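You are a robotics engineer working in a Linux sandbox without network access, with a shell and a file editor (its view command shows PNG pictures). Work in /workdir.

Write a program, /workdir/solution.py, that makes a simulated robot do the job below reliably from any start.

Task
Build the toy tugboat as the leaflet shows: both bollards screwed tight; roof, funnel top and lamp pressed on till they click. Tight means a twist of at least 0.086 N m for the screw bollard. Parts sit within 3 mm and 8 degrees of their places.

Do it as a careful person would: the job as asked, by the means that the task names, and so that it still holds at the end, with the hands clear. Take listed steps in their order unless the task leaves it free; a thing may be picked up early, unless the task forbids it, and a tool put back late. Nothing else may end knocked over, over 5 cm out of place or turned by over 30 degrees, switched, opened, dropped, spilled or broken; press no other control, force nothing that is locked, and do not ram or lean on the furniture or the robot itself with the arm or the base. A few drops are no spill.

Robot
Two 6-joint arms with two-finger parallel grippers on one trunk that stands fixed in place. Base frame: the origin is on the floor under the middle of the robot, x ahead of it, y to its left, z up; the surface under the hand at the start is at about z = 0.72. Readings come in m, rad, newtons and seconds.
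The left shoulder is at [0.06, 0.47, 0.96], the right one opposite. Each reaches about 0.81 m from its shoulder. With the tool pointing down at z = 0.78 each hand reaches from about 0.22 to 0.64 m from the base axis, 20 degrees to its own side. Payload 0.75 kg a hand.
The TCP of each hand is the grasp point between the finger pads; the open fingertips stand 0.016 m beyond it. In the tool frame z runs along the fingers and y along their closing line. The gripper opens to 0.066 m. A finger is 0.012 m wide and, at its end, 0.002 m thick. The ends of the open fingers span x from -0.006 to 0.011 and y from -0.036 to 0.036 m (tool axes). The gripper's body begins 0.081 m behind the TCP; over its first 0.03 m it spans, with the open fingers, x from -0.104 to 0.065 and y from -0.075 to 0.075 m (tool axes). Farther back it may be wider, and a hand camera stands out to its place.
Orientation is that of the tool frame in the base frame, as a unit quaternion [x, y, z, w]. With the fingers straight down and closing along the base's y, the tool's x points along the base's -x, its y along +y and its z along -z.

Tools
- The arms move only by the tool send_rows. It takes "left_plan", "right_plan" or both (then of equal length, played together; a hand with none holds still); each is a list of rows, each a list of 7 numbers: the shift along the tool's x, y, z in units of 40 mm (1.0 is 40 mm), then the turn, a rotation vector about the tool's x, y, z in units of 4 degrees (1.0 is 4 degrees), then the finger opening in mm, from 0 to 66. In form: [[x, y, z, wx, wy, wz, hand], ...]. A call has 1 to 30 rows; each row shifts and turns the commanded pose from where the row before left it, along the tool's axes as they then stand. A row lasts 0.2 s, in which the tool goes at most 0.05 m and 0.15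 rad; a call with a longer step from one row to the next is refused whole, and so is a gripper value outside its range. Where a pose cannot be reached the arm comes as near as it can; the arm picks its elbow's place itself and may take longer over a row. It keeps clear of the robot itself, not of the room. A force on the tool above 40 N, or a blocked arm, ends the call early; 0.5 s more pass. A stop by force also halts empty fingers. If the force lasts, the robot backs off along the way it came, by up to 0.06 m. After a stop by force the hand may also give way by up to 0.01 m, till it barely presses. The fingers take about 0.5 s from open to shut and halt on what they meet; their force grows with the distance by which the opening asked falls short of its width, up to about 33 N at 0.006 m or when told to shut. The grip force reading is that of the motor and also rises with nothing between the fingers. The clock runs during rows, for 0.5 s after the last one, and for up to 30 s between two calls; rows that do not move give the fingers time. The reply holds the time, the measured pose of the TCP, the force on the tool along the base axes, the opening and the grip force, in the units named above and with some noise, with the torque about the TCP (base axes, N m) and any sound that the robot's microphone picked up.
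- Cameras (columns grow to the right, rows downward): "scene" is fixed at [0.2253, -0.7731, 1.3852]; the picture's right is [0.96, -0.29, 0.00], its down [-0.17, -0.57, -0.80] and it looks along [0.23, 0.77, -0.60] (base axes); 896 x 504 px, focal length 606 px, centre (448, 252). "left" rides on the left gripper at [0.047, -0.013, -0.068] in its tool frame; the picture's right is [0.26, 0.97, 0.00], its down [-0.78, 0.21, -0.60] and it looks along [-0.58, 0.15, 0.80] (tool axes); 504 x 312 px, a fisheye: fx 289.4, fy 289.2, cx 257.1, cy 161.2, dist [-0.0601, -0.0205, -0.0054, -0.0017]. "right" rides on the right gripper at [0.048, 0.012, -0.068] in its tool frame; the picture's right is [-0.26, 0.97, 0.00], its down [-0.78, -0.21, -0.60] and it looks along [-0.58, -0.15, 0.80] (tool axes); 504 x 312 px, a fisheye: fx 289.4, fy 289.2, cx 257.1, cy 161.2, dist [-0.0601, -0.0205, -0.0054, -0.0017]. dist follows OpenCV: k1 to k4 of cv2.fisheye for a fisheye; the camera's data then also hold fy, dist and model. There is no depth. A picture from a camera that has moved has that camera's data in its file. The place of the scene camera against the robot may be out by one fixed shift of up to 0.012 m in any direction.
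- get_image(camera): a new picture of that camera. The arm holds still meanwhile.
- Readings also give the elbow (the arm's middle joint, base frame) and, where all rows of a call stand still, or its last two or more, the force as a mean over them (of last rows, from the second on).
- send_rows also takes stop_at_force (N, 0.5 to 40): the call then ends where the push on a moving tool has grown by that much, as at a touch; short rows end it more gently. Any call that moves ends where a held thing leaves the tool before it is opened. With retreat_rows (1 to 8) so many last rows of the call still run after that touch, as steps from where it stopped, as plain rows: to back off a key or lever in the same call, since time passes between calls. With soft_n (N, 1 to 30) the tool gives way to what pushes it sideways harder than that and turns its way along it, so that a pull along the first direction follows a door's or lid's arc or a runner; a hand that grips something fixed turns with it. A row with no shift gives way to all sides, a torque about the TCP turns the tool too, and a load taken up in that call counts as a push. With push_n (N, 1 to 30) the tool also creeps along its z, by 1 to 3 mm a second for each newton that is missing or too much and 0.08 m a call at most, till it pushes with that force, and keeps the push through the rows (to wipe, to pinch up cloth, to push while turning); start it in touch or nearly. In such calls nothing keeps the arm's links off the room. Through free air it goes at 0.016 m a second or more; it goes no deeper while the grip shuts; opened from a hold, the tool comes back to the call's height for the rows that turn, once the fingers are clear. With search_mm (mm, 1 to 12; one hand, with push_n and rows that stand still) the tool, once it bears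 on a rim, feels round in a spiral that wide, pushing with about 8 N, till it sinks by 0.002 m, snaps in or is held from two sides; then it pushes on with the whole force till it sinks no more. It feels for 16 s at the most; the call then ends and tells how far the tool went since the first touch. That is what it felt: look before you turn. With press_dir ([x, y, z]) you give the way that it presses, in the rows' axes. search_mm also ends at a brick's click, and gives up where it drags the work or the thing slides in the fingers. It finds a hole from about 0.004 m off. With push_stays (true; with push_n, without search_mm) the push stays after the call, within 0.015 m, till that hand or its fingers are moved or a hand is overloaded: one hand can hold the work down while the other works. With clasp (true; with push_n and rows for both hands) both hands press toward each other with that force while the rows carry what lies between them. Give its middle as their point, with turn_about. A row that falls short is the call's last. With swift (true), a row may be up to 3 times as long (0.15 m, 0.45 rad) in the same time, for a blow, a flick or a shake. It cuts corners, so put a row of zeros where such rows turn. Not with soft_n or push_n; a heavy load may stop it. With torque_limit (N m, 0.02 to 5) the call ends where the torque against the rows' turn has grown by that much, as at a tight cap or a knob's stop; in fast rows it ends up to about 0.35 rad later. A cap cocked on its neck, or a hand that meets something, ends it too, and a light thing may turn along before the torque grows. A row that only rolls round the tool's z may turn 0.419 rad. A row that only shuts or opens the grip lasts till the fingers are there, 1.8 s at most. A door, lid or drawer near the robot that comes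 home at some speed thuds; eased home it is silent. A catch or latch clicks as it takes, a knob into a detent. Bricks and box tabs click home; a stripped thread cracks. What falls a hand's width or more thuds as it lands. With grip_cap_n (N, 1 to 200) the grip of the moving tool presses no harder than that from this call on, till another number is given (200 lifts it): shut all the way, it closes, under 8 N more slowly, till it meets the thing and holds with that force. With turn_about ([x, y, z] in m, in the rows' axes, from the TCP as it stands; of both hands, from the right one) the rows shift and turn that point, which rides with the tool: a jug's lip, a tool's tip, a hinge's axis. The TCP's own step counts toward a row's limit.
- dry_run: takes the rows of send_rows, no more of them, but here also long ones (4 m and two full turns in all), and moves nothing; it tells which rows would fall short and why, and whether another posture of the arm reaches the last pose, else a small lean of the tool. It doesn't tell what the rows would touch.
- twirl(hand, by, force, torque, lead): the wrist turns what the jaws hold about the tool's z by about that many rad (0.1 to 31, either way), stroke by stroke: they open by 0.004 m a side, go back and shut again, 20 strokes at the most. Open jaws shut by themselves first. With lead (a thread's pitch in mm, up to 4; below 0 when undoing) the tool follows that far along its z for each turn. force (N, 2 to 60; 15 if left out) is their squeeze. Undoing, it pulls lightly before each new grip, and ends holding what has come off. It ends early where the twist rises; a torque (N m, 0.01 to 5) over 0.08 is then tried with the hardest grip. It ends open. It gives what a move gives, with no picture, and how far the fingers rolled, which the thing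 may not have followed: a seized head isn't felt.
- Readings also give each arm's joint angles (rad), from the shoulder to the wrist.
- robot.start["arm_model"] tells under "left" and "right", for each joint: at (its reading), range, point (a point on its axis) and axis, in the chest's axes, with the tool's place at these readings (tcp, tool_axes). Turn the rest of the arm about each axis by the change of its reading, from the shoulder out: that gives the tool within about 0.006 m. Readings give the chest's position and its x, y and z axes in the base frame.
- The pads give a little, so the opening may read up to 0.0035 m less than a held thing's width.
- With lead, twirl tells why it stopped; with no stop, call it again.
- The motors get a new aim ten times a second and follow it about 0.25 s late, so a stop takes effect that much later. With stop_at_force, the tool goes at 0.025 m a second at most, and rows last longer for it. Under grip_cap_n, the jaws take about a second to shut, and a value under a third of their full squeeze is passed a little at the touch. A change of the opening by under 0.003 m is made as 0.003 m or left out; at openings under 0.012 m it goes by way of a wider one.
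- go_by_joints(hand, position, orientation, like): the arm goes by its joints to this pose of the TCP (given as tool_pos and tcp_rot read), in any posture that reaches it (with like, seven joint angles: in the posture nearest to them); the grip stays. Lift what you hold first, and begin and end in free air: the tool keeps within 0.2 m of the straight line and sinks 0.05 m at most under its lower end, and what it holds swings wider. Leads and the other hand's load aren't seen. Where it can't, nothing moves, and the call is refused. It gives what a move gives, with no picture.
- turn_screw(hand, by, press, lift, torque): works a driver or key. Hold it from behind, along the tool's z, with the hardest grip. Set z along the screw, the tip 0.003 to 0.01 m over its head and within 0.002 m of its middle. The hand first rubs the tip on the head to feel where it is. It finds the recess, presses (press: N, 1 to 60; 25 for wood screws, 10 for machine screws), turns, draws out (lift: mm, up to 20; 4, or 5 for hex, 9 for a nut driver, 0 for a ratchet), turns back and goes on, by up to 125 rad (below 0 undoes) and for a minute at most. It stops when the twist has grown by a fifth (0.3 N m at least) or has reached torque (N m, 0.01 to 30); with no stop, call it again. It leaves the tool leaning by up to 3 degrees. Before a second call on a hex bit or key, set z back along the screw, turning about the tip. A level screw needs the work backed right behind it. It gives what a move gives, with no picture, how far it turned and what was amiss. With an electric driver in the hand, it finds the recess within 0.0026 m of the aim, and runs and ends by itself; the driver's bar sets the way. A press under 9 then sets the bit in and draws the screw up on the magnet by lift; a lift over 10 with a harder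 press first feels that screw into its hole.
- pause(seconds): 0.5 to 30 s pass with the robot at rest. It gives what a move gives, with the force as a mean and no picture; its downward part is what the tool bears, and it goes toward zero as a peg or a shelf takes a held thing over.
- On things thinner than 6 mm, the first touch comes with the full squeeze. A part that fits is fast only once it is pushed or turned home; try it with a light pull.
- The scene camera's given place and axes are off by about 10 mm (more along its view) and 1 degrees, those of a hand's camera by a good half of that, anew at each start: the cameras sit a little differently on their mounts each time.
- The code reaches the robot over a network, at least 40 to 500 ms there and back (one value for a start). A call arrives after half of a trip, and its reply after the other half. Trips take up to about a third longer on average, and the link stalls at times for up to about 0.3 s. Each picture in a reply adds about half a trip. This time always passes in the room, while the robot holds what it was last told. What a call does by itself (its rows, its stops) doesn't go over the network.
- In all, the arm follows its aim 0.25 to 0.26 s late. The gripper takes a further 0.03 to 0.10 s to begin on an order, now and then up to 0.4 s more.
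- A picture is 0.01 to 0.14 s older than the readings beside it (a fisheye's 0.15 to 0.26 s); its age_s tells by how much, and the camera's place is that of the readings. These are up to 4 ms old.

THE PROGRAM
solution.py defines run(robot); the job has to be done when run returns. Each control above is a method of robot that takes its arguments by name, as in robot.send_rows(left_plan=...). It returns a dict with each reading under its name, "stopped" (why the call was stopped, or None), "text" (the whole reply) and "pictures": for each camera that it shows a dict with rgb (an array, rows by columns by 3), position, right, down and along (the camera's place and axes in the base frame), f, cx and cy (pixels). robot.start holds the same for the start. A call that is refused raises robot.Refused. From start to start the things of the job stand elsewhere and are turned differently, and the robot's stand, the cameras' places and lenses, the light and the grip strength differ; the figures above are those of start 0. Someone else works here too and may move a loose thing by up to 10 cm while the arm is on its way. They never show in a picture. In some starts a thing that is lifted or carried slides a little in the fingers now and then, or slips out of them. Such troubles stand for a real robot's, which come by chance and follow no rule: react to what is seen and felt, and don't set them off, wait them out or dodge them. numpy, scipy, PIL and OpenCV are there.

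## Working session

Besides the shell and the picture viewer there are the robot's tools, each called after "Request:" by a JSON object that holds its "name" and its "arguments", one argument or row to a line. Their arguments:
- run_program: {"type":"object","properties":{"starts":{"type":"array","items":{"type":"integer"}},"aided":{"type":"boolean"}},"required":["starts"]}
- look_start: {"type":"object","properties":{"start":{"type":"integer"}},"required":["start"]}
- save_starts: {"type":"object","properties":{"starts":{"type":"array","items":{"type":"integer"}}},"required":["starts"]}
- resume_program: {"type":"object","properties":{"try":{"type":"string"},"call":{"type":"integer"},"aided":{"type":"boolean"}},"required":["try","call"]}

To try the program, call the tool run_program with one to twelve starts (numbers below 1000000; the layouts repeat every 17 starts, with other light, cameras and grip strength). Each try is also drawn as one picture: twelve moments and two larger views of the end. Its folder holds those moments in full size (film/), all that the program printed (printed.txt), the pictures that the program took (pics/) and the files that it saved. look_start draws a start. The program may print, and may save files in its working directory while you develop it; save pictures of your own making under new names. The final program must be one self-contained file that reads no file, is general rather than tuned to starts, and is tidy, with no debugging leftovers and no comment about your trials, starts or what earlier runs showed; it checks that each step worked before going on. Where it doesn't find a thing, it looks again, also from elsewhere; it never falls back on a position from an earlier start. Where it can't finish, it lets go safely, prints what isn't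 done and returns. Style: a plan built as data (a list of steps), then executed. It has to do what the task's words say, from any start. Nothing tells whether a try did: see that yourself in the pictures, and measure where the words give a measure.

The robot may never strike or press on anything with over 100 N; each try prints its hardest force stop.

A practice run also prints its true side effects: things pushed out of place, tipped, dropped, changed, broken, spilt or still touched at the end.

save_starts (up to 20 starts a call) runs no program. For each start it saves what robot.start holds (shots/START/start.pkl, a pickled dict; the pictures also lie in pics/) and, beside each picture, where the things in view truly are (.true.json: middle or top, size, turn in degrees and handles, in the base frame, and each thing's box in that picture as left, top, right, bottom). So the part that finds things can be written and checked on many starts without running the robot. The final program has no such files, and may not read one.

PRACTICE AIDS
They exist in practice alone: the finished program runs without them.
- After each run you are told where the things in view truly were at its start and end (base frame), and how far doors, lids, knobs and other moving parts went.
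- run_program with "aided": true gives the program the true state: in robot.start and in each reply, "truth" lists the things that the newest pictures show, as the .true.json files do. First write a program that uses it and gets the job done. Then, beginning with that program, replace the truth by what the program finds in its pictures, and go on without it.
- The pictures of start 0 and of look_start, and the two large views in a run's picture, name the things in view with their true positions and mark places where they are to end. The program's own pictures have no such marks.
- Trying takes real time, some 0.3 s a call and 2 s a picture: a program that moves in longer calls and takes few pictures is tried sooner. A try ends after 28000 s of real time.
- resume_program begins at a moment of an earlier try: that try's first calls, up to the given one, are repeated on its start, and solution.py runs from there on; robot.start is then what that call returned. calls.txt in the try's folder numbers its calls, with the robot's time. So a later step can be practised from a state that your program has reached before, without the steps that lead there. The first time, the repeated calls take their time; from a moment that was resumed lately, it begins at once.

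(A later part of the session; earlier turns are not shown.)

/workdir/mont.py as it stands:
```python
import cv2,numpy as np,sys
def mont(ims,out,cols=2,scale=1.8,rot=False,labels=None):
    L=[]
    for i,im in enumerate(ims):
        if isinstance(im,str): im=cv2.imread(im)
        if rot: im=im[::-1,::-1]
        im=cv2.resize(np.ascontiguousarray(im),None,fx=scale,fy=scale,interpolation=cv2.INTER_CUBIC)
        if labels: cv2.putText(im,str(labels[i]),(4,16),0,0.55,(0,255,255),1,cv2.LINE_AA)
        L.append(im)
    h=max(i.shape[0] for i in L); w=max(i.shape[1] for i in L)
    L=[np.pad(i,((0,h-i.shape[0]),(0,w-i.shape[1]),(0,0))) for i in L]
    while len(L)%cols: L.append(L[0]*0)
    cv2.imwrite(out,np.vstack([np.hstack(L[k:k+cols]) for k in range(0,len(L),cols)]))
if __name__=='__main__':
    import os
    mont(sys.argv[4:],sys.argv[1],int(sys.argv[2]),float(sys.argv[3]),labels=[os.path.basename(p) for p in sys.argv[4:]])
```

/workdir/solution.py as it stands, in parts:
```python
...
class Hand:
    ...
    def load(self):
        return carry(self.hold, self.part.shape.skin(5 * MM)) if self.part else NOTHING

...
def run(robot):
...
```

```bash
cd /workdir; cmp solution.py final_054.py && echo same; cat src/steps.py | head -90; python3 - <<'E'
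import glob,os,subprocess
p=sorted(glob.glob('runs/054_start143/pics/*.png'),key=lambda f:int(os.path.basename(f).split('_')[0]))
print([os.path.basename(x) for x in p[-8:]])
subprocess.run(['python3','mont.py','v/a.png','2','1.8']+p[-4:])
E
```

```text
same
from plan import *
# ---------------------------------------------------------------- the plan

class Step:
    """A part to be fitted: on which part and where, how deep it goes in, and which of its points have to meet."""

    def __init__(self, name, kind, host, at, depth, fasten=None, marks=((0, 0, 0),), yaw=0.0, rests=0.0, wobbly=False):
        self.name, self.kind, self.host, self.fasten, self.rests, self.wobbly = name, kind, host, fasten, rests * MM, wobbly
        self.offset, self.depth, self.marks = frame(np.array(at) * MM, rot_z(yaw)), depth * MM, np.array(marks) * MM


def corners(length, width):
    return level(oblong(length, width), 0)


STEPS = [
    Step("aft ballast weight", WEIGHT, "hull", (POCKETS[0], 0, FLOOR), 4.4, marks=corners(14, 14)),
    Step("fore ballast weight", WEIGHT, "hull", (POCKETS[1], 0, FLOOR), 4.4, marks=corners(14, 14)),
    Step("deck", DECK_PLATE, "hull", (-0.75, 0, RIM + 0.3), 20.2, marks=[(x, 0, 0) for x in HOLES]),
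    Step("aft bollard", BOLLARD, "hull", (STUDS[0], 0, 49.7), 14.2, "screw", rests=7.2),
    Step("fore bollard", BOLLARD, "hull", (STUDS[1], 0, 49.7), 14.2, "screw", rests=7.2),
    Step("port barrel", BARREL, "deck", (*CUP, DECK), 6.4),
    Step("starboard barrel", BARREL, "deck", (CUP[0], -CUP[1], DECK), 6.4),
    Step("port life ring", LIFE_RING, "deck", (*PEG, DECK), 11.1),
    Step("starboard life ring", LIFE_RING, "deck", (PEG[0], -PEG[1], DECK), 11.1),
    Step("cabin", CABIN_BOX, "deck", (0.15, 0, DECK), 12.6, marks=corners(45, 23)),
    Step("lower red funnel ring", RED_RING, "cabin", (POST, 0, 36.3), 50.5),
    Step("white funnel ring", WHITE_RING, "cabin", (POST, 0, 50.3), 36.5),
    Step("upper red funnel ring", RED_RING, "cabin", (POST, 0, 64.3), 22.5),
    Step("funnel top", FUNNEL_TOP, "cabin", (POST, 0, 78.5), 8.3, "press", rests=1.5),
    Step("wheelhouse", WHEELHOUSE, "cabin", (26.95, 0, 36.3), 6.2, marks=corners(16, 19)),
    Step("roof", ROOF_PLATE, "wheelhouse", (0, 0, 31.6), 3.8, "press", corners(18, 21), rests=1.4),
    Step("mast", MAST, "roof", (0, 0, 11.1), 11.2),
    Step("pennant", PENNANT, "mast", (0, 0, 26), 40.7, yaw=np.pi),
    Step("lamp", LAMP, "mast", (0, 0, 58.2), 8.5, "press", rests=1.7, wobbly=True),
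    Step("paddle wheel", WHEEL, "hull", FORK, 27.0, marks=[(0, y, 0) for y in (-27, 27)]),
]
['1108_left.png', '1121_left.png', '1126_right.png', '1129_right.png', '1134_left.png', '1137_left.png', '1142_right.png', '1145_right.png']
```

View /workdir/v/a.png

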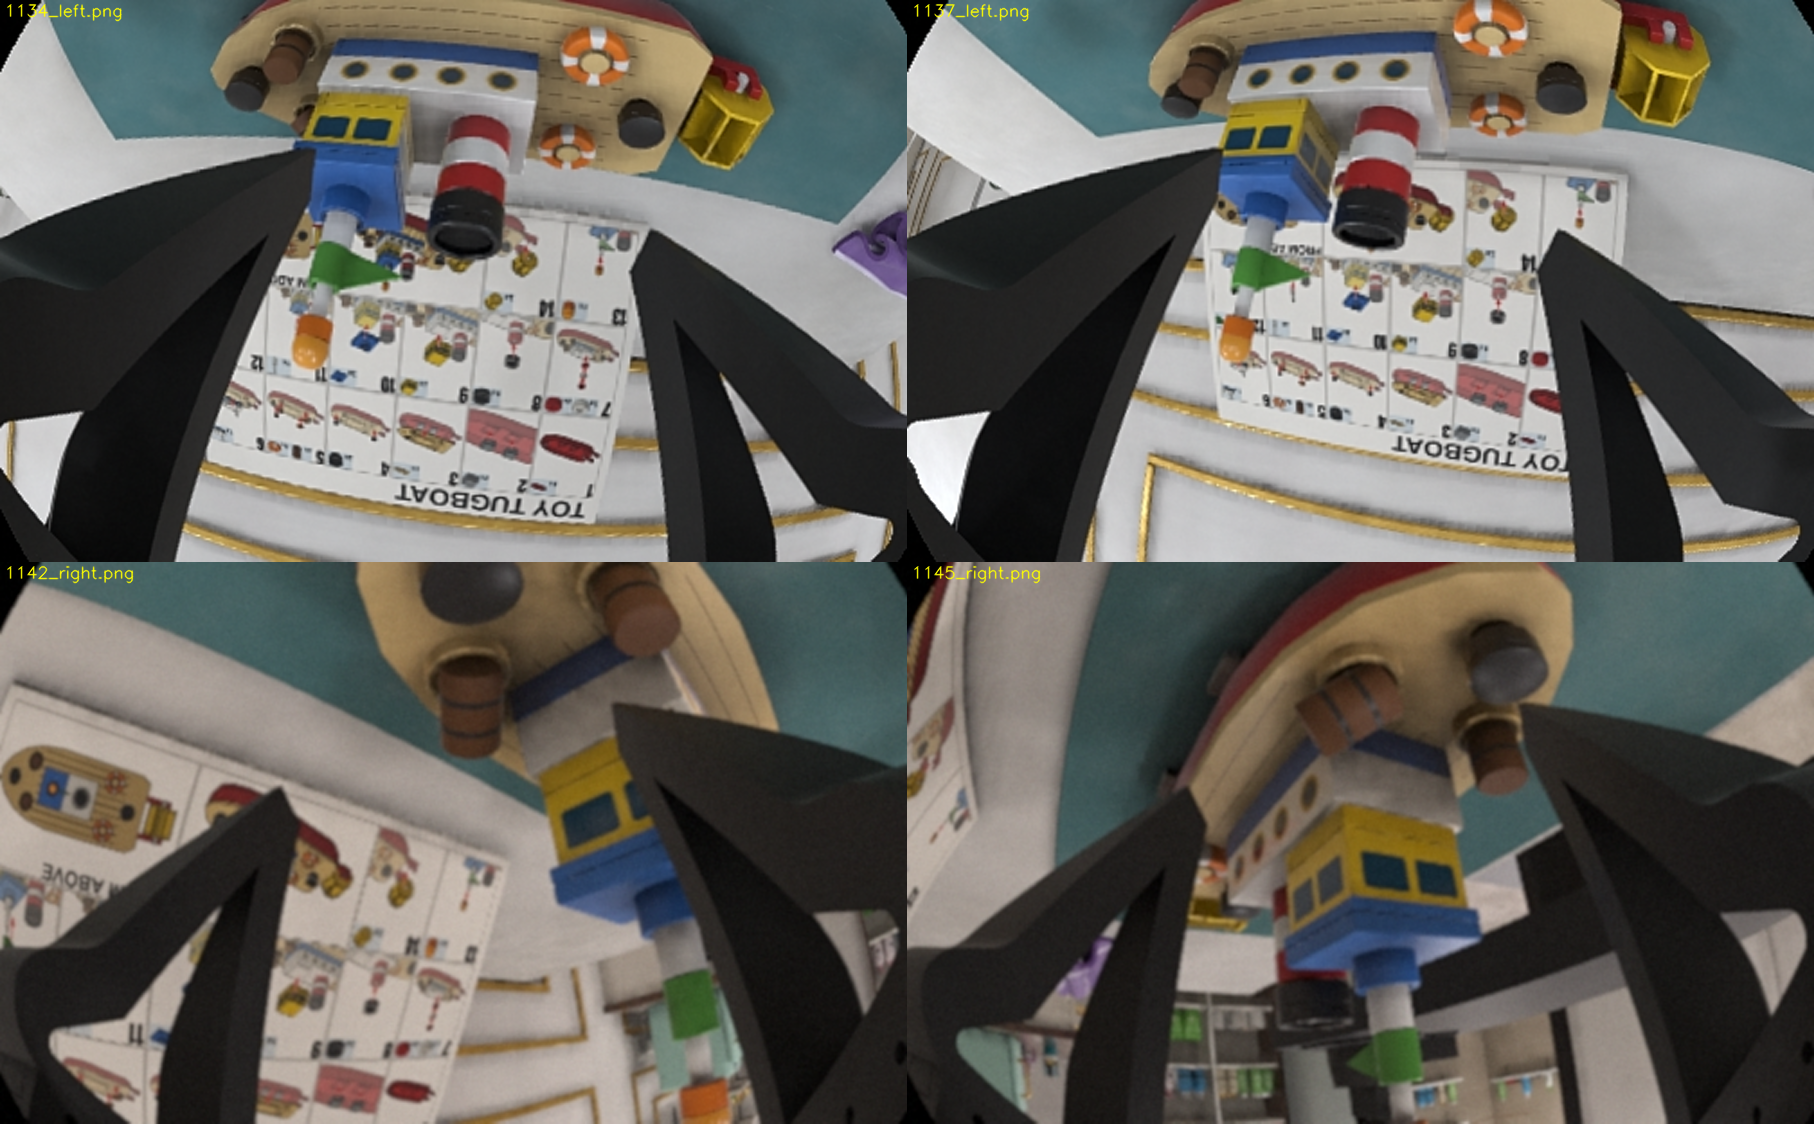

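```bash
cd /workdir; cat dev/emu.py; grep -n "def merit" -A32 src/scene.py; grep -n "def fit" -A62 src/scene.py; grep -n "def misfit" -A14 src/parts.py; grep -n "def swivelled" -A14 src/*.py; grep -n "^BARREL" -A2 src/parts.py; grep -n "LIKELY *=\|LIKELY,.*=" src/*.py
```

```text
"""feed the pictures of a try without logs to the program; the arms are ideal between pictures"""
from harness import *
import json,glob
class Fake:
    n=0; Refused=RuntimeError
def emulate(run,out='/tmp/emu'):
    files=[f for f in sorted(glob.glob(f'/workdir/runs/{run}/pics/*.png'),key=lambda f:int(os.path.basename(f).split('_')[0])) if not os.path.basename(f).startswith('000_')]
    os.makedirs(out,exist_ok=True); os.chdir(out); H.robot=Fake(); H.log=open('log.txt','w'); width=[0.02]
    def load(f):
        d=json.load(open(f[:-4]+'.json')); d['rgb']=cv2.imread(f)[...,::-1]; return Picture(d)
    def read(self,reply):
        self.joints=self.angles=joints_for(inverse(self.shoulder)@load(f'/workdir/runs/{run}/pics/000_{self.side}.png').given@inverse(self.nominal_mount)); self.opening=0.066; self.force=np.zeros(3); self.twist=0
    def send(self,aims,**o):
        self.aim=np.array(aims[-1]); self.joints=self.aim+self.lag(self.joints,self.way); self.opening=self.grip or width[0]-0.5*MM
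    def photograph(self):
        if not files or self.side not in files[0]: raise TimeUp()
        f=files.pop(0); H.robot.n=int(os.path.basename(f).split('_')[0]); p=load(f)
        self.joints=self.angles=joints_for(inverse(self.shoulder)@p.given@inverse(self.nominal_mount)); self.aim=self.joints-self.lag(self.joints,self.way); return p
    real=Hand.close_on
    def close_on(self,move): width[0]=move.width; return real(self,move)
    Arm.read,Arm.send,Arm.photograph,Arm.get_in_step,Hand.close_on=read,send,photograph,lambda s:None,close_on
    r=Fake(); r.start={}; H.job=job=Job(r); job.files=files; return job
if __name__=='__main__':
    job=emulate(sys.argv[1]); last=int(sys.argv[2]); job.files[:]=[f for f in job.files if int(os.path.basename(f).split('_')[0])<=last]
    try: job.build()
    except TimeUp: pass
326:def merit(shots, parts, part, spread, reaches=(8, 5, 3, 2)):
327-    """Fit a part to the pictures; gives how well it then suits them, and how many of its edge points should show."""
328-    company = around(parts, part)
329-    share, count = fit(shots, company, [part], spread, reaches)
330-    return share + 0.5 * agreement(shots, company, part), count
331-
332-
333-def propped(shots, known, layers, kind):
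334-    """The poses, whatever they lean on, in which a part best covers its colours in the pictures; they are bred in a few flocks."""
335-    draw, shape, views = np.random.default_rng(0), kind.shape, []
336-    corners = shape.vertices[shape.quads]
337-    areas = np.linalg.norm(cross(corners[:, 2] - corners[:, 0], corners[:, 3] - corners[:, 1]), axis=1) * (shape.paints >= 0)
338-    faces = np.searchsorted(np.cumsum(areas), np.linspace(0, areas.sum(), 302)[1:-1])
339-    blend = np.einsum("pi,pj->pij", *(np.column_stack([share, 1 - share]) for share in draw.random((2, len(faces)))))
340-    points = np.einsum("pk,pkd->pd", blend.reshape(-1, 4), corners[faces][:, [0, 1, 3, 2]]) - shape.middle
341-    for shot in shots:
342-        depth, hue = shot.sketch([(part.shape, part.pose) for part in known])
343-        odds = shot.picture.hues(np.argwhere(depth > 0)[:, ::-1] * 3 + 1).reshape(*depth.shape, -1) @ ALIKE / 255
344-        due = np.where(np.isfinite(depth), hue, HUE_OF["white"])[..., None] == np.arange(len(HUES))
345-        gain = odds - (odds * cv2.dilate(due.astype(np.uint8), np.ones((3, 3)))).max(2, keepdims=True) - 0.1
346-        views.append((shot.picture, inverse(shot.camera), np.where(shot.guard()[1::3, 1::3], 0, depth + 4 * MM), gain))
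347-
348-    def scores(placed, normals, paints):
349-        cell = np.clip(((placed[..., :2] - layers.low) / layers.cell).astype(int), 0, np.array(layers.floor.shape) - 1)
350-        total = -1.0 * (placed[..., 2] < layers.floor[cell[..., 0], cell[..., 1]] - 4 * MM)
351-        for picture, view, depth, gain in views:
352-            seen = carry(view, placed)
353-            pixels, reach = picture.project(seen), np.linalg.norm(seen, axis=-1)
354-            column, row = np.moveaxis(np.clip(pixels, 0, picture.size - 1).astype(int) // 3, -1, 0)
355-            facing = 1 if normals is None else np.maximum(-(normals @ view[:3, :3].T * seen).sum(-1) / reach, 0)
356-            total = total + gain[row, column, paints] * facing * (picture.holds(pixels) & (reach < depth[row, column]))
357-        return total
358-
139:def fit(shots, parts, moving, spread, reaches, about=None, held=False):
140-    """Move some parts as one body till their edges fit the pictures; gives the share of edges that do, and their number."""
141-    about = frame(moving[0].middle) if about is None else about
142-    first, total, fits = [part.pose for part in moving], np.zeros(6), []
143-    for reach in reaches:
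144-        found = [(shot, shot.camera, part, edges) for shot in shots for part, edges in shot.edges(parts, moving, reach, 2.0, held)]
145-        for scale in (max(0.8, 0.6 * reach), max(0.7, 0.4 * reach), max(0.6, 0.25 * reach)):
146-            normal, pull, fits = np.diag(spread ** -2.0), total / spread ** 2, []
147-            doubt = max(1, reach / 2) * max(1, sum(len(entry[3].depth) for entry in found) / 300)
148-            for shot, camera, part, edges in found:
149-                miss, slope, weight = edge_terms(shot.picture, inverse(camera) @ part.pose, edges, scale)
150-                slope, weight = in_frame(slope, part.pose, shifted(about, about[:3, :3] @ total[:3])), weight / doubt
151-                normal, pull = normal + slope.T @ (slope * weight[:, None]), pull + slope.T @ (weight * miss)
152-                fits.extend((np.abs(miss) < 0.9) & (weight > 0))
153-            total = total - np.linalg.solve(normal, pull)
154-            for part, pose in zip(moving, first):
155-                part.pose = about @ nudge(total) @ inverse(about) @ pose
156-    for part, pose in zip(moving, first):
157-        if part.kind.repeats == ROUND:
158-            part.pose = part.pose @ frame(rot=rot_z(-step_of(inverse(pose) @ part.pose)[5]))
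159-    return np.sum(fits) / (len(fits) + 5), len(fits)
160-
161-
162-def register(shot, parts, plays, boat, spread, reaches):
163-    """Move the camera of a picture, the parts of the boat as one, and each known part within its play, till their edges fit.
164-
165-    Gives for each part that shows the share of its edges that fit and their number, and the motion of the boat."""
166-    known, slack, keel = list(plays), shot.slack, frame(boat[0].middle)
167-    first, middles = [part.pose for part in known], [frame(part.middle) for part in known]
168-    spreads = np.concatenate([spread, IN_CRADLE, *plays.values()])
169-    total, shares = np.zeros(len(spreads)), {}
170-    for reach in reaches:
171-        found, shares = shot.edges(parts, known, reach, 2.0), {}
172-        for scale in (max(0.8, 0.6 * reach), max(0.7, 0.4 * reach), max(0.6, 0.25 * reach)):
173-            firm = spreads ** -2.0 * np.where(np.arange(len(spreads)) < 12, 1, max(1, reach / 3) ** 2)
174-            normal, pull, camera = np.diag(firm), total * firm, shot.camera
175-            for part, edges in found:
176-                miss, slope, weight = edge_terms(shot.picture, inverse(camera) @ part.pose, edges, scale)
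177-                terms = np.hstack([-in_frame(slope, part.pose, camera), in_frame(slope, part.pose, keel) * (part in boat),
178-                                   in_frame(slope, part.pose, frame(part.middle))])
179-                index = np.append(np.arange(12), np.arange(12, 18) + 6 * known.index(part))
180-                shares[part] = np.mean((np.abs(miss) < 0.9) & (weight > 0)), len(miss)
181-                weight = weight / max(1, reach / 2) / (1 + len(miss) / 150)
182-                normal[np.ix_(index, index)] += terms.T @ (terms * weight[:, None])
183-                pull[index] += terms.T @ (weight * miss)
184-            total = total - np.linalg.solve(normal, pull)
185-            shot.slack, motion = slack @ nudge(total[:6]), keel @ nudge(total[6:12]) @ inverse(keel)
186-            for part, pose, middle, step in zip(known, first, middles, total.reshape(-1, 6)[2:]):
187-                part.pose = (motion if part in boat else np.eye(4)) @ middle @ nudge(step) @ inverse(middle) @ pose
188-    return shares, motion
189-
190-
191-def align(shot, parts):
192-    """Turn the camera of a picture till the colours of known parts roughly fall where they show."""
193-    _, hue = shot.sketch([(part.shape, part.pose) for part in parts])
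194-    hue = np.where(cv2.dilate((hue >= 0).astype(np.uint8), np.ones((13, 13))) > 0, np.maximum(hue, HUE_OF["teal"]), -1)
195-    row, column = np.nonzero((hue >= 0) & ~shot.guard()[1::3, 1::3])
196-    row, column = (index[::len(index) // 1200 + 1] for index in (row, column))
197-    if len(row) < 200:
198-        return
199-    rays, best = shot.picture.rays(np.column_stack([column, row]) * 3 + 1), np.zeros(3)
200-    for step, count in ((0.03, 9), (0.01, 7)):
201-        turns = best + (np.array(list(np.ndindex(count, count, count))) - count // 2) * step
171:    def misfit(self, seat):
172-        """How far the part is beside and above a seat, and by what angle it is turned from it."""
173-        miss = self.middle - carry(seat, self.shape.middle)
174-        turns = [vector_of((inverse(seat @ twin) @ self.pose)[:3, :3]) for twin in self.kind.twins]
175-        return np.hypot(*miss[:2]), miss[2], np.linalg.norm(min(turns, key=np.linalg.norm) * self.kind.turns_that_count)
176-
177-
178-ON_SIDE, ON_EDGE, OVER = rot_y(QUARTER), rot_x(QUARTER), rot_y(np.pi)
179-ANY_WAY = range(0, 360, 15)
180-
181-BOARD = Kind("board", Shape().box((-349.2, 349.2), (-179.1, 179.1), (-7.6, 0), "teal"), 2)
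182-HULL = Kind("hull", hull_shape())
183-DECK_PLATE = Kind("deck", deck_shape(), 1, [Pinch((x, 0, 13), 46.2, (0, 180), toll) for x, toll in ((-6, 0), (-28, 3), (16, 3), (30, 6))])
184-WEIGHT = Kind("ballast weight", Shape().box((-13.85, 13.85), (-13.85, 13.85), (0, 19.3), "steel"), 4,
185-              [Pinch((0, 0, 13.5), 27.7)], [ON_SIDE], True)
src/scene.py:311:def swivelled(shots, part, pose):
src/scene.py-312-    """A part's pose and, if the part can swivel, that pose turned till its outer end falls on its colour in the pictures."""
src/scene.py-313-    if not part.kind.swivels:
src/scene.py-314-        return [pose]
src/scene.py-315-    points = part.shape.skin(2 * MM)
src/scene.py-316-    points = points[points[:, 0] > part.shape.high[0] / 2]
src/scene.py-317-
src/scene.py-318-    def shown(shot, turned):
src/scene.py-319-        pixels = shot.picture.project(carry(inverse(shot.camera) @ turned, points))
src/scene.py-320-        return (shot.picture.hues(pixels)[:, part.shape.paints[0]].mean() / 255 - 0.25) * np.ptp(pixels, axis=0).sum()
src/scene.py-321-
src/scene.py-322-    poses = [pose @ frame(rot=rot_z(angle)) for angle in np.radians(range(0, 360, 2))]
src/scene.py-323-    return [pose, max(poses, key=lambda turned: sum(shown(shot, turned) for shot in shots))]
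src/scene.py-324-
src/scene.py-325-
188:BARREL = Kind("barrel", Shape().turned([(9.7, z) for z in (0, 7.3, 9.9, 17.6, 20.2, 27.5)],
189-                                       ["brown", "hoop", "brown", "hoop", "brown"]),
190-              ROUND, [Pinch((0, 0, 17), 19.4)], [ON_SIDE], True)
src/bench.py:11:PLAIN, SURE, FAIR, LIKELY = 1.0, 0.9, 0.78, 0.68
```

```bash
cd /workdir; python3 - <<'E'
import glob,os,subprocess
fs=[]
for s in [165,182,140,141,142,144,145,146,147,148,149]:
    p=sorted(glob.glob(f'runs/054_start{s}/pics/*.png'),key=lambda f:int(os.path.basename(f).split('_')[0]))
    p=[x for x in p if 'scene' not in x]
    print(s,[os.path.basename(x) for x in p[-7:]])
    fs.append([x for x in p if 'right' in x][-1])
subprocess.run(['python3','mont.py','v/a.png','4','1.0']+fs)
E
ls runs/054_start143/pics/*.png | xargs -n1 basename | sort -n | tr '\n' ' '
```

```text
165 ['1380_left.png', '1382_left.png', '1396_left.png', '1401_right.png', '1404_right.png', '1409_left.png', '1412_left.png']
182 ['1222_left.png', '1239_left.png', '1243_left.png', '1248_right.png', '1251_right.png', '1256_left.png', '1259_left.png']
140 ['1178_right.png', '1183_left.png', '1186_left.png', '1190_left.png', '1193_left.png', '1199_right.png', '1208_right.png']
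141 ['1023_left.png', '1026_left.png', '1038_left.png', '1043_right.png', '1046_right.png', '1051_left.png', '1054_left.png']
142 ['1317_left.png', '1319_left.png', '1332_left.png', '1338_right.png', '1341_right.png', '1346_left.png', '1349_left.png']
144 ['1012_left.png', '1014_left.png', '1026_left.png', '1031_right.png', '1034_right.png', '1040_left.png', '1043_left.png']
145 ['976_left.png', '978_left.png', '995_left.png', '1000_right.png', '1003_right.png', '1008_left.png', '1011_left.png']
146 ['1022_left.png', '1024_left.png', '1041_left.png', '1046_right.png', '1049_right.png', '1054_left.png', '1057_left.png']
147 ['1218_left.png', '1220_left.png', '1232_left.png', '1237_right.png', '1240_right.png', '1245_left.png', '1248_left.png']
148 ['1204_left.png', '1206_left.png', '1220_left.png', '1226_right.png', '1229_right.png', '1234_left.png', '1237_left.png']
149 ['1087_left.png', '1089_left.png', '1101_left.png', '1106_right.png', '1109_right.png', '1115_left.png', '1118_left.png']
000_left.png 000_right.png 000_scene.png 006_right.png 010_right.png 013_right.png 017_right.png 021_right.png 025_right.png 028_right.png 032_right.png 035_right.png 039_right.png 042_right.png 046_right.png 052_left.png 057_left.png 059_left.png 064_left.png 068_left.png 072_left.png 075_left.png 079_left.png 083_left.png 087_left.png 090_left.png 094_left.png 098_left.png 104_left.png 109_left.png 111_left.png 124_left.png 129_left.png 136_left.png 140_left.png 142_left.png 150_left.png 156_right.png 162_right.png 166_right.png 168_right.png 175_right.png 183_right.png 188_right.png 194_right.png 200_right.png 202_right.png 216_right.png 222_left.png 227_left.png 232_left.png 234_left.png 247_left.png 252_right.png 374_right.png 380_left.png 385_left.png 389_left.png 391_left.png 397_left.png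 404_right.png 410_right.png 414_right.png 416_right.png 426_right.png 430_right.png 530_right.png 533_right.png 539_right.png 543_right.png 546_right.png 556_right.png 561_left.png 570_left.png 574_left.png 576_left.png 584_left.png 589_right.png 595_right.png 599_right.png 601_right.png 610_right.png 617_left.png 622_left.png 626_left.png 628_left.png 639_left.png 643_left.png 646_left.png 653_left.png 657_left.png 659_left.png 670_left.png 674_left.png 680_right.png 686_right.png 690_right.png 692_right.png 702_right.png 705_right.png 710_right.png 714_right.png 716_right.png 736_right.png 739_right.png 744_right.png 748_right.png 750_right.png 770_right.png 774_right.png 777_right.png 782_right.png 786_right.png 788_right.png 801_right.png 805_right.png 811_right.png 816_right.png 818_right.png 833_right.png 837_right.png 842_right.png 846_right.png 848_right.png 860_right.png 864_right.png 870_right.png 879_right.png 882_right.png 885_right.png 889_right.png 895_right.png 901_right.png 903_right.png 910_right.png 914_right.png 921_right.png 925_right.png 927_right.png 933_right.png 942_right.png 946_right.png 955_right.png 959_right.png 961_right.png 974_right.png 978_right.png 981_right.png 987_right.png 992_right.png 994_right.png 1002_right.png 1006_right.png 1010_right.png 1021_right.png 1025_right.png 1029_right.png 1039_right.png 1052_right.png 1056_right.png 1059_right.png 1064_right.png 1068_right.png 1070_right.png 1079_right.png 1087_right.png 1091_right.png 1096_left.png 1102_left.png 1106_left.png 1108_left.png 1121_left.png 1126_right.png 1129_right.png 1134_left.png 1137_left.png 1142_right.png 1145_right.png 
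```

View /workdir/v/a.png

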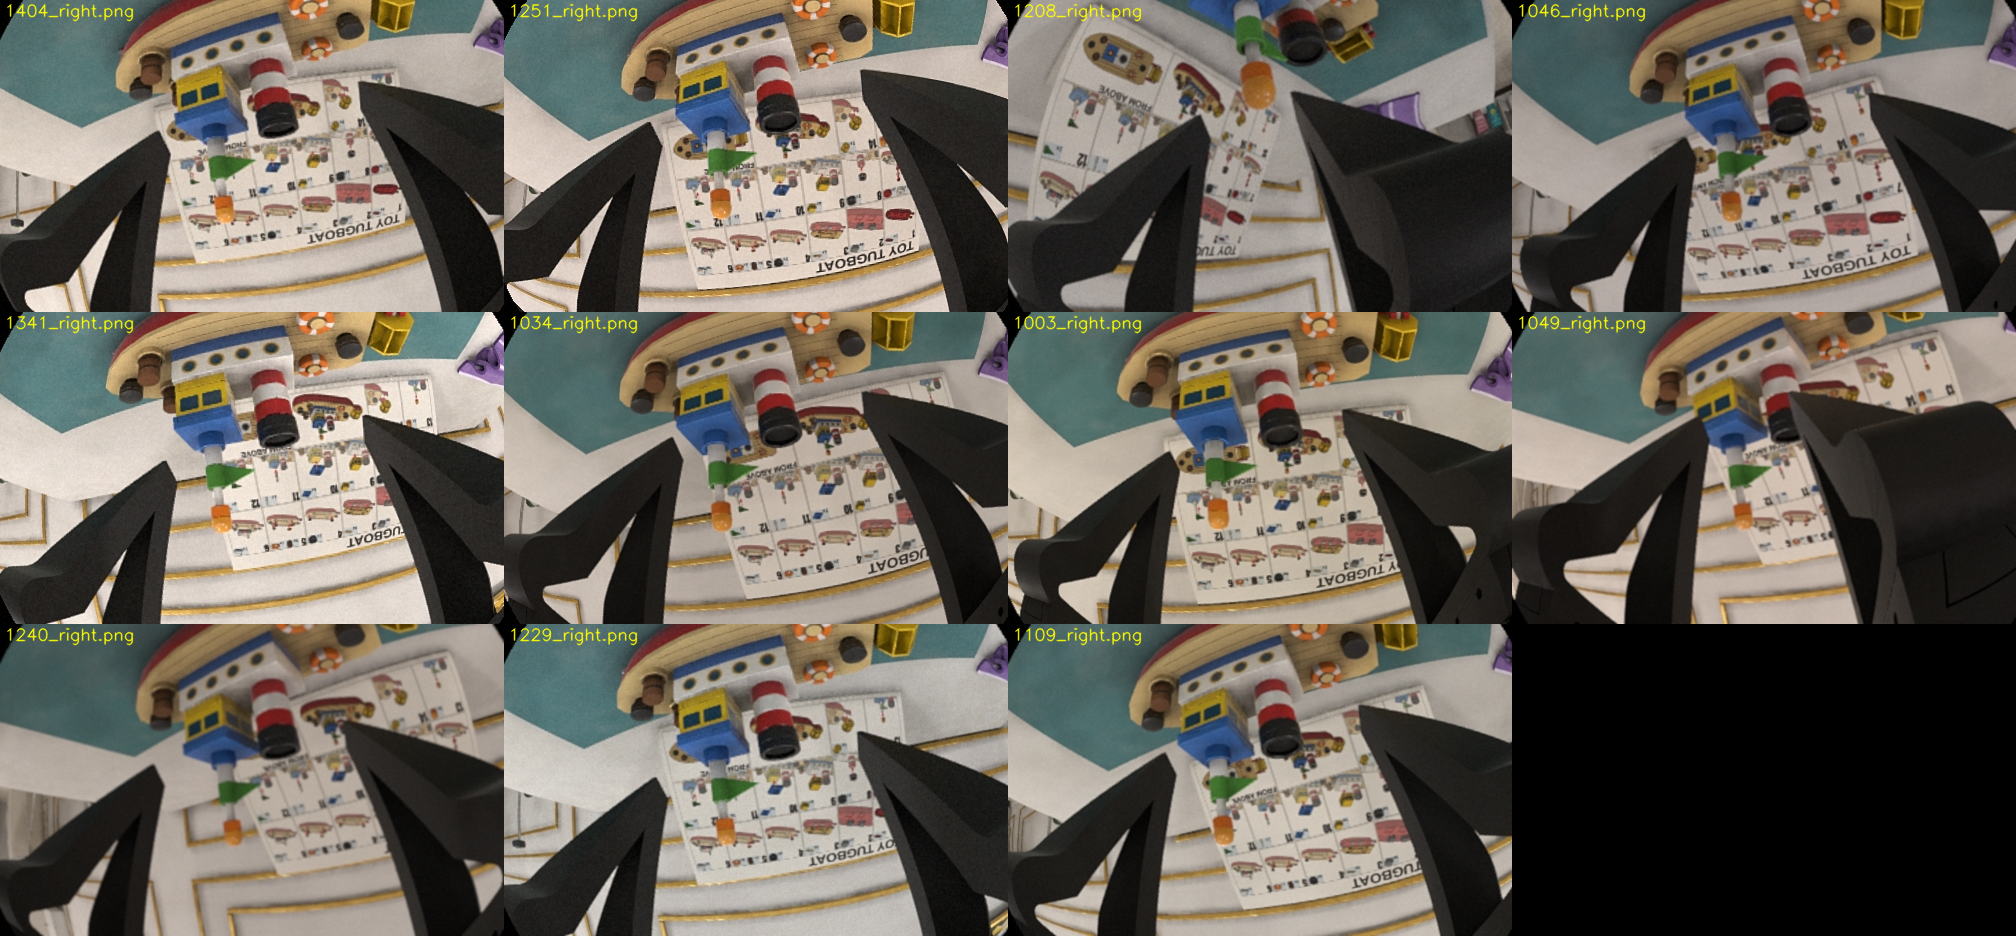

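```bash
cd /workdir; python3 - <<'E'
import glob,os,json,cv2,numpy as np
def crops(s,point,first,count,last=10**9):
    out=[]
    for f in sorted(glob.glob(f'runs/054_start{s}/pics/*.png'),key=lambda f:int(os.path.basename(f).split('_')[0])):
        n=int(os.path.basename(f).split('_')[0])
        if not first<=n<=last or 'scene' in f: continue
        d=json.load(open(f[:-4]+'.json')); v=np.array([d['right'],d['down'],d['along']])@(np.array(point)-d['position'])
        th=np.arctan2(np.hypot(*v[:2]),v[2]); r=th*(1-0.06*th**2-0.02*th**4); u=v[:2]/np.hypot(*v[:2])*r*d['f']+(d['cx'],d['cy'])
        if th>1.1 or not(0<u[0]<504 and -10<u[1]<312): continue
        h=int(0.055/np.linalg.norm(v)*d['f']); im=cv2.copyMakeBorder(cv2.imread(f),300,300,300,300,0)
        x,y=int(u[0])+300,int(u[1])+300; c=cv2.resize(im[y-h:y+h,x-h:x+h],(200,200),interpolation=cv2.INTER_CUBIC)
        cv2.putText(c,f'{s}/{n}',(3,15),0,0.5,(0,255,255),1); out.append(c)
    out=out[-count:] if last==10**9 else [out[i] for i in np.linspace(0,len(out)-1,min(count,len(out))).astype(int)]
    return out+[np.zeros((200,200,3),np.uint8)]*(count-len(out))
t=crops(140,(0.587,-0.049,0.792),700,20)+crops(182,(0.591,-0.1,0.792),700,20)+crops(143,(0.489,-0.196,0.792),540,30,1010)
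cv2.imwrite('v/a.png',np.vstack([np.hstack(t[i:i+10]) for i in range(0,70,10)]))
import subprocess
p=[f'runs/054_start140/pics/{n}.png' for n in ('1183_left','1186_left','1190_left','1193_left','1199_right','1208_right')]
subprocess.run(['python3','mont.py','v/b.png','3','1.3']+p)
E
cmp solution.py final_054.py && echo same
```

```text
same
```

View /workdir/v/a.png

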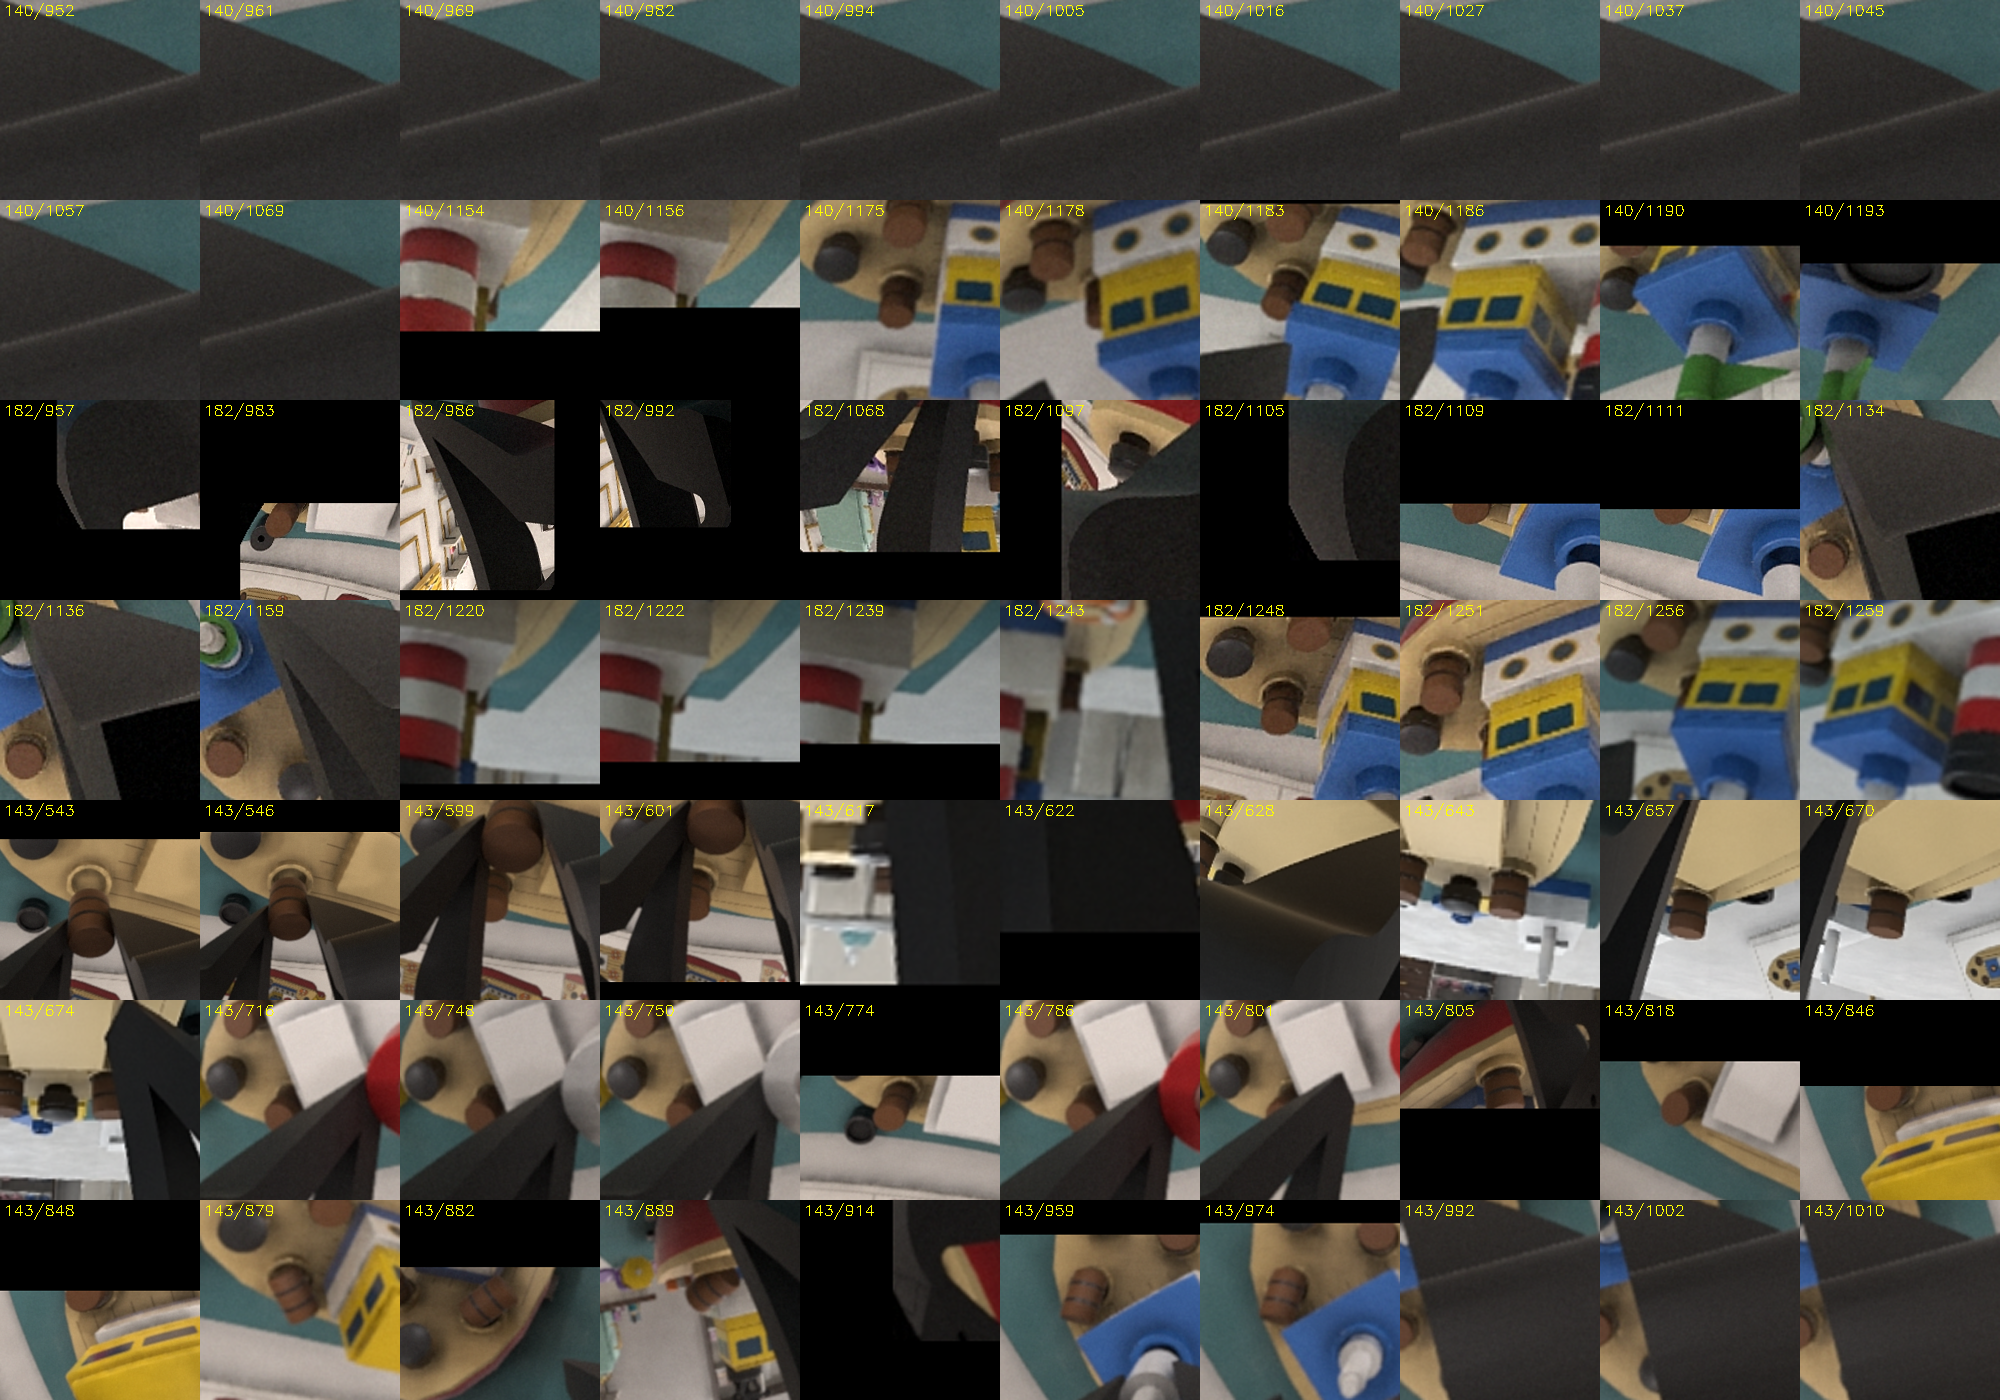

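View /workdir/v/b.png

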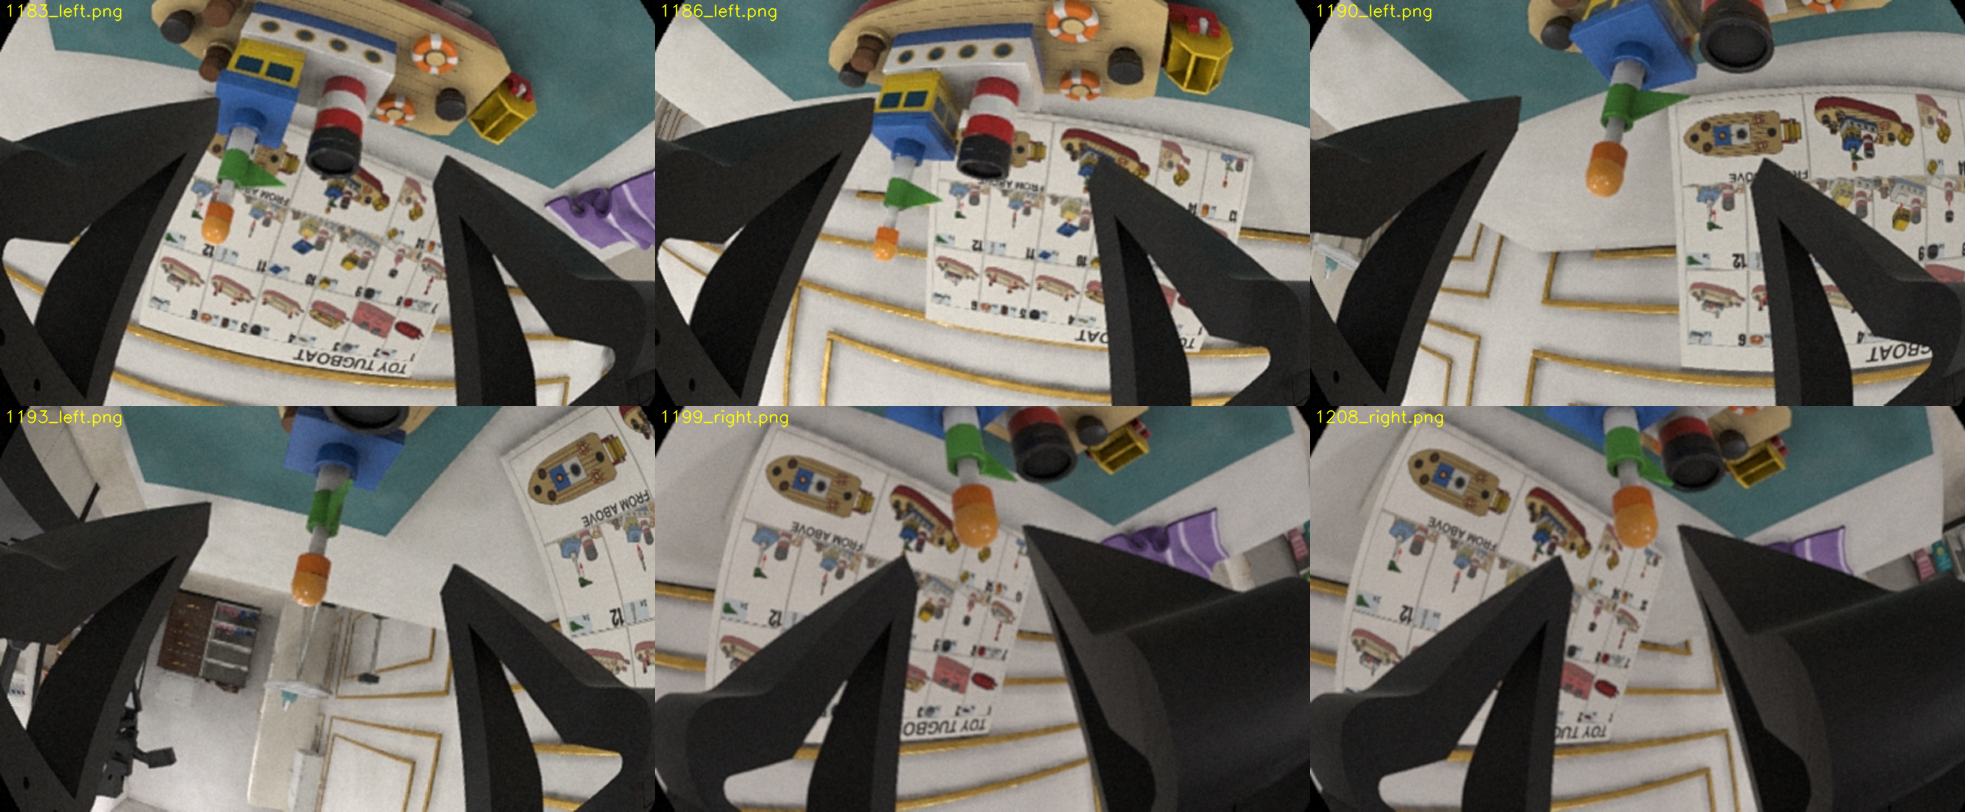

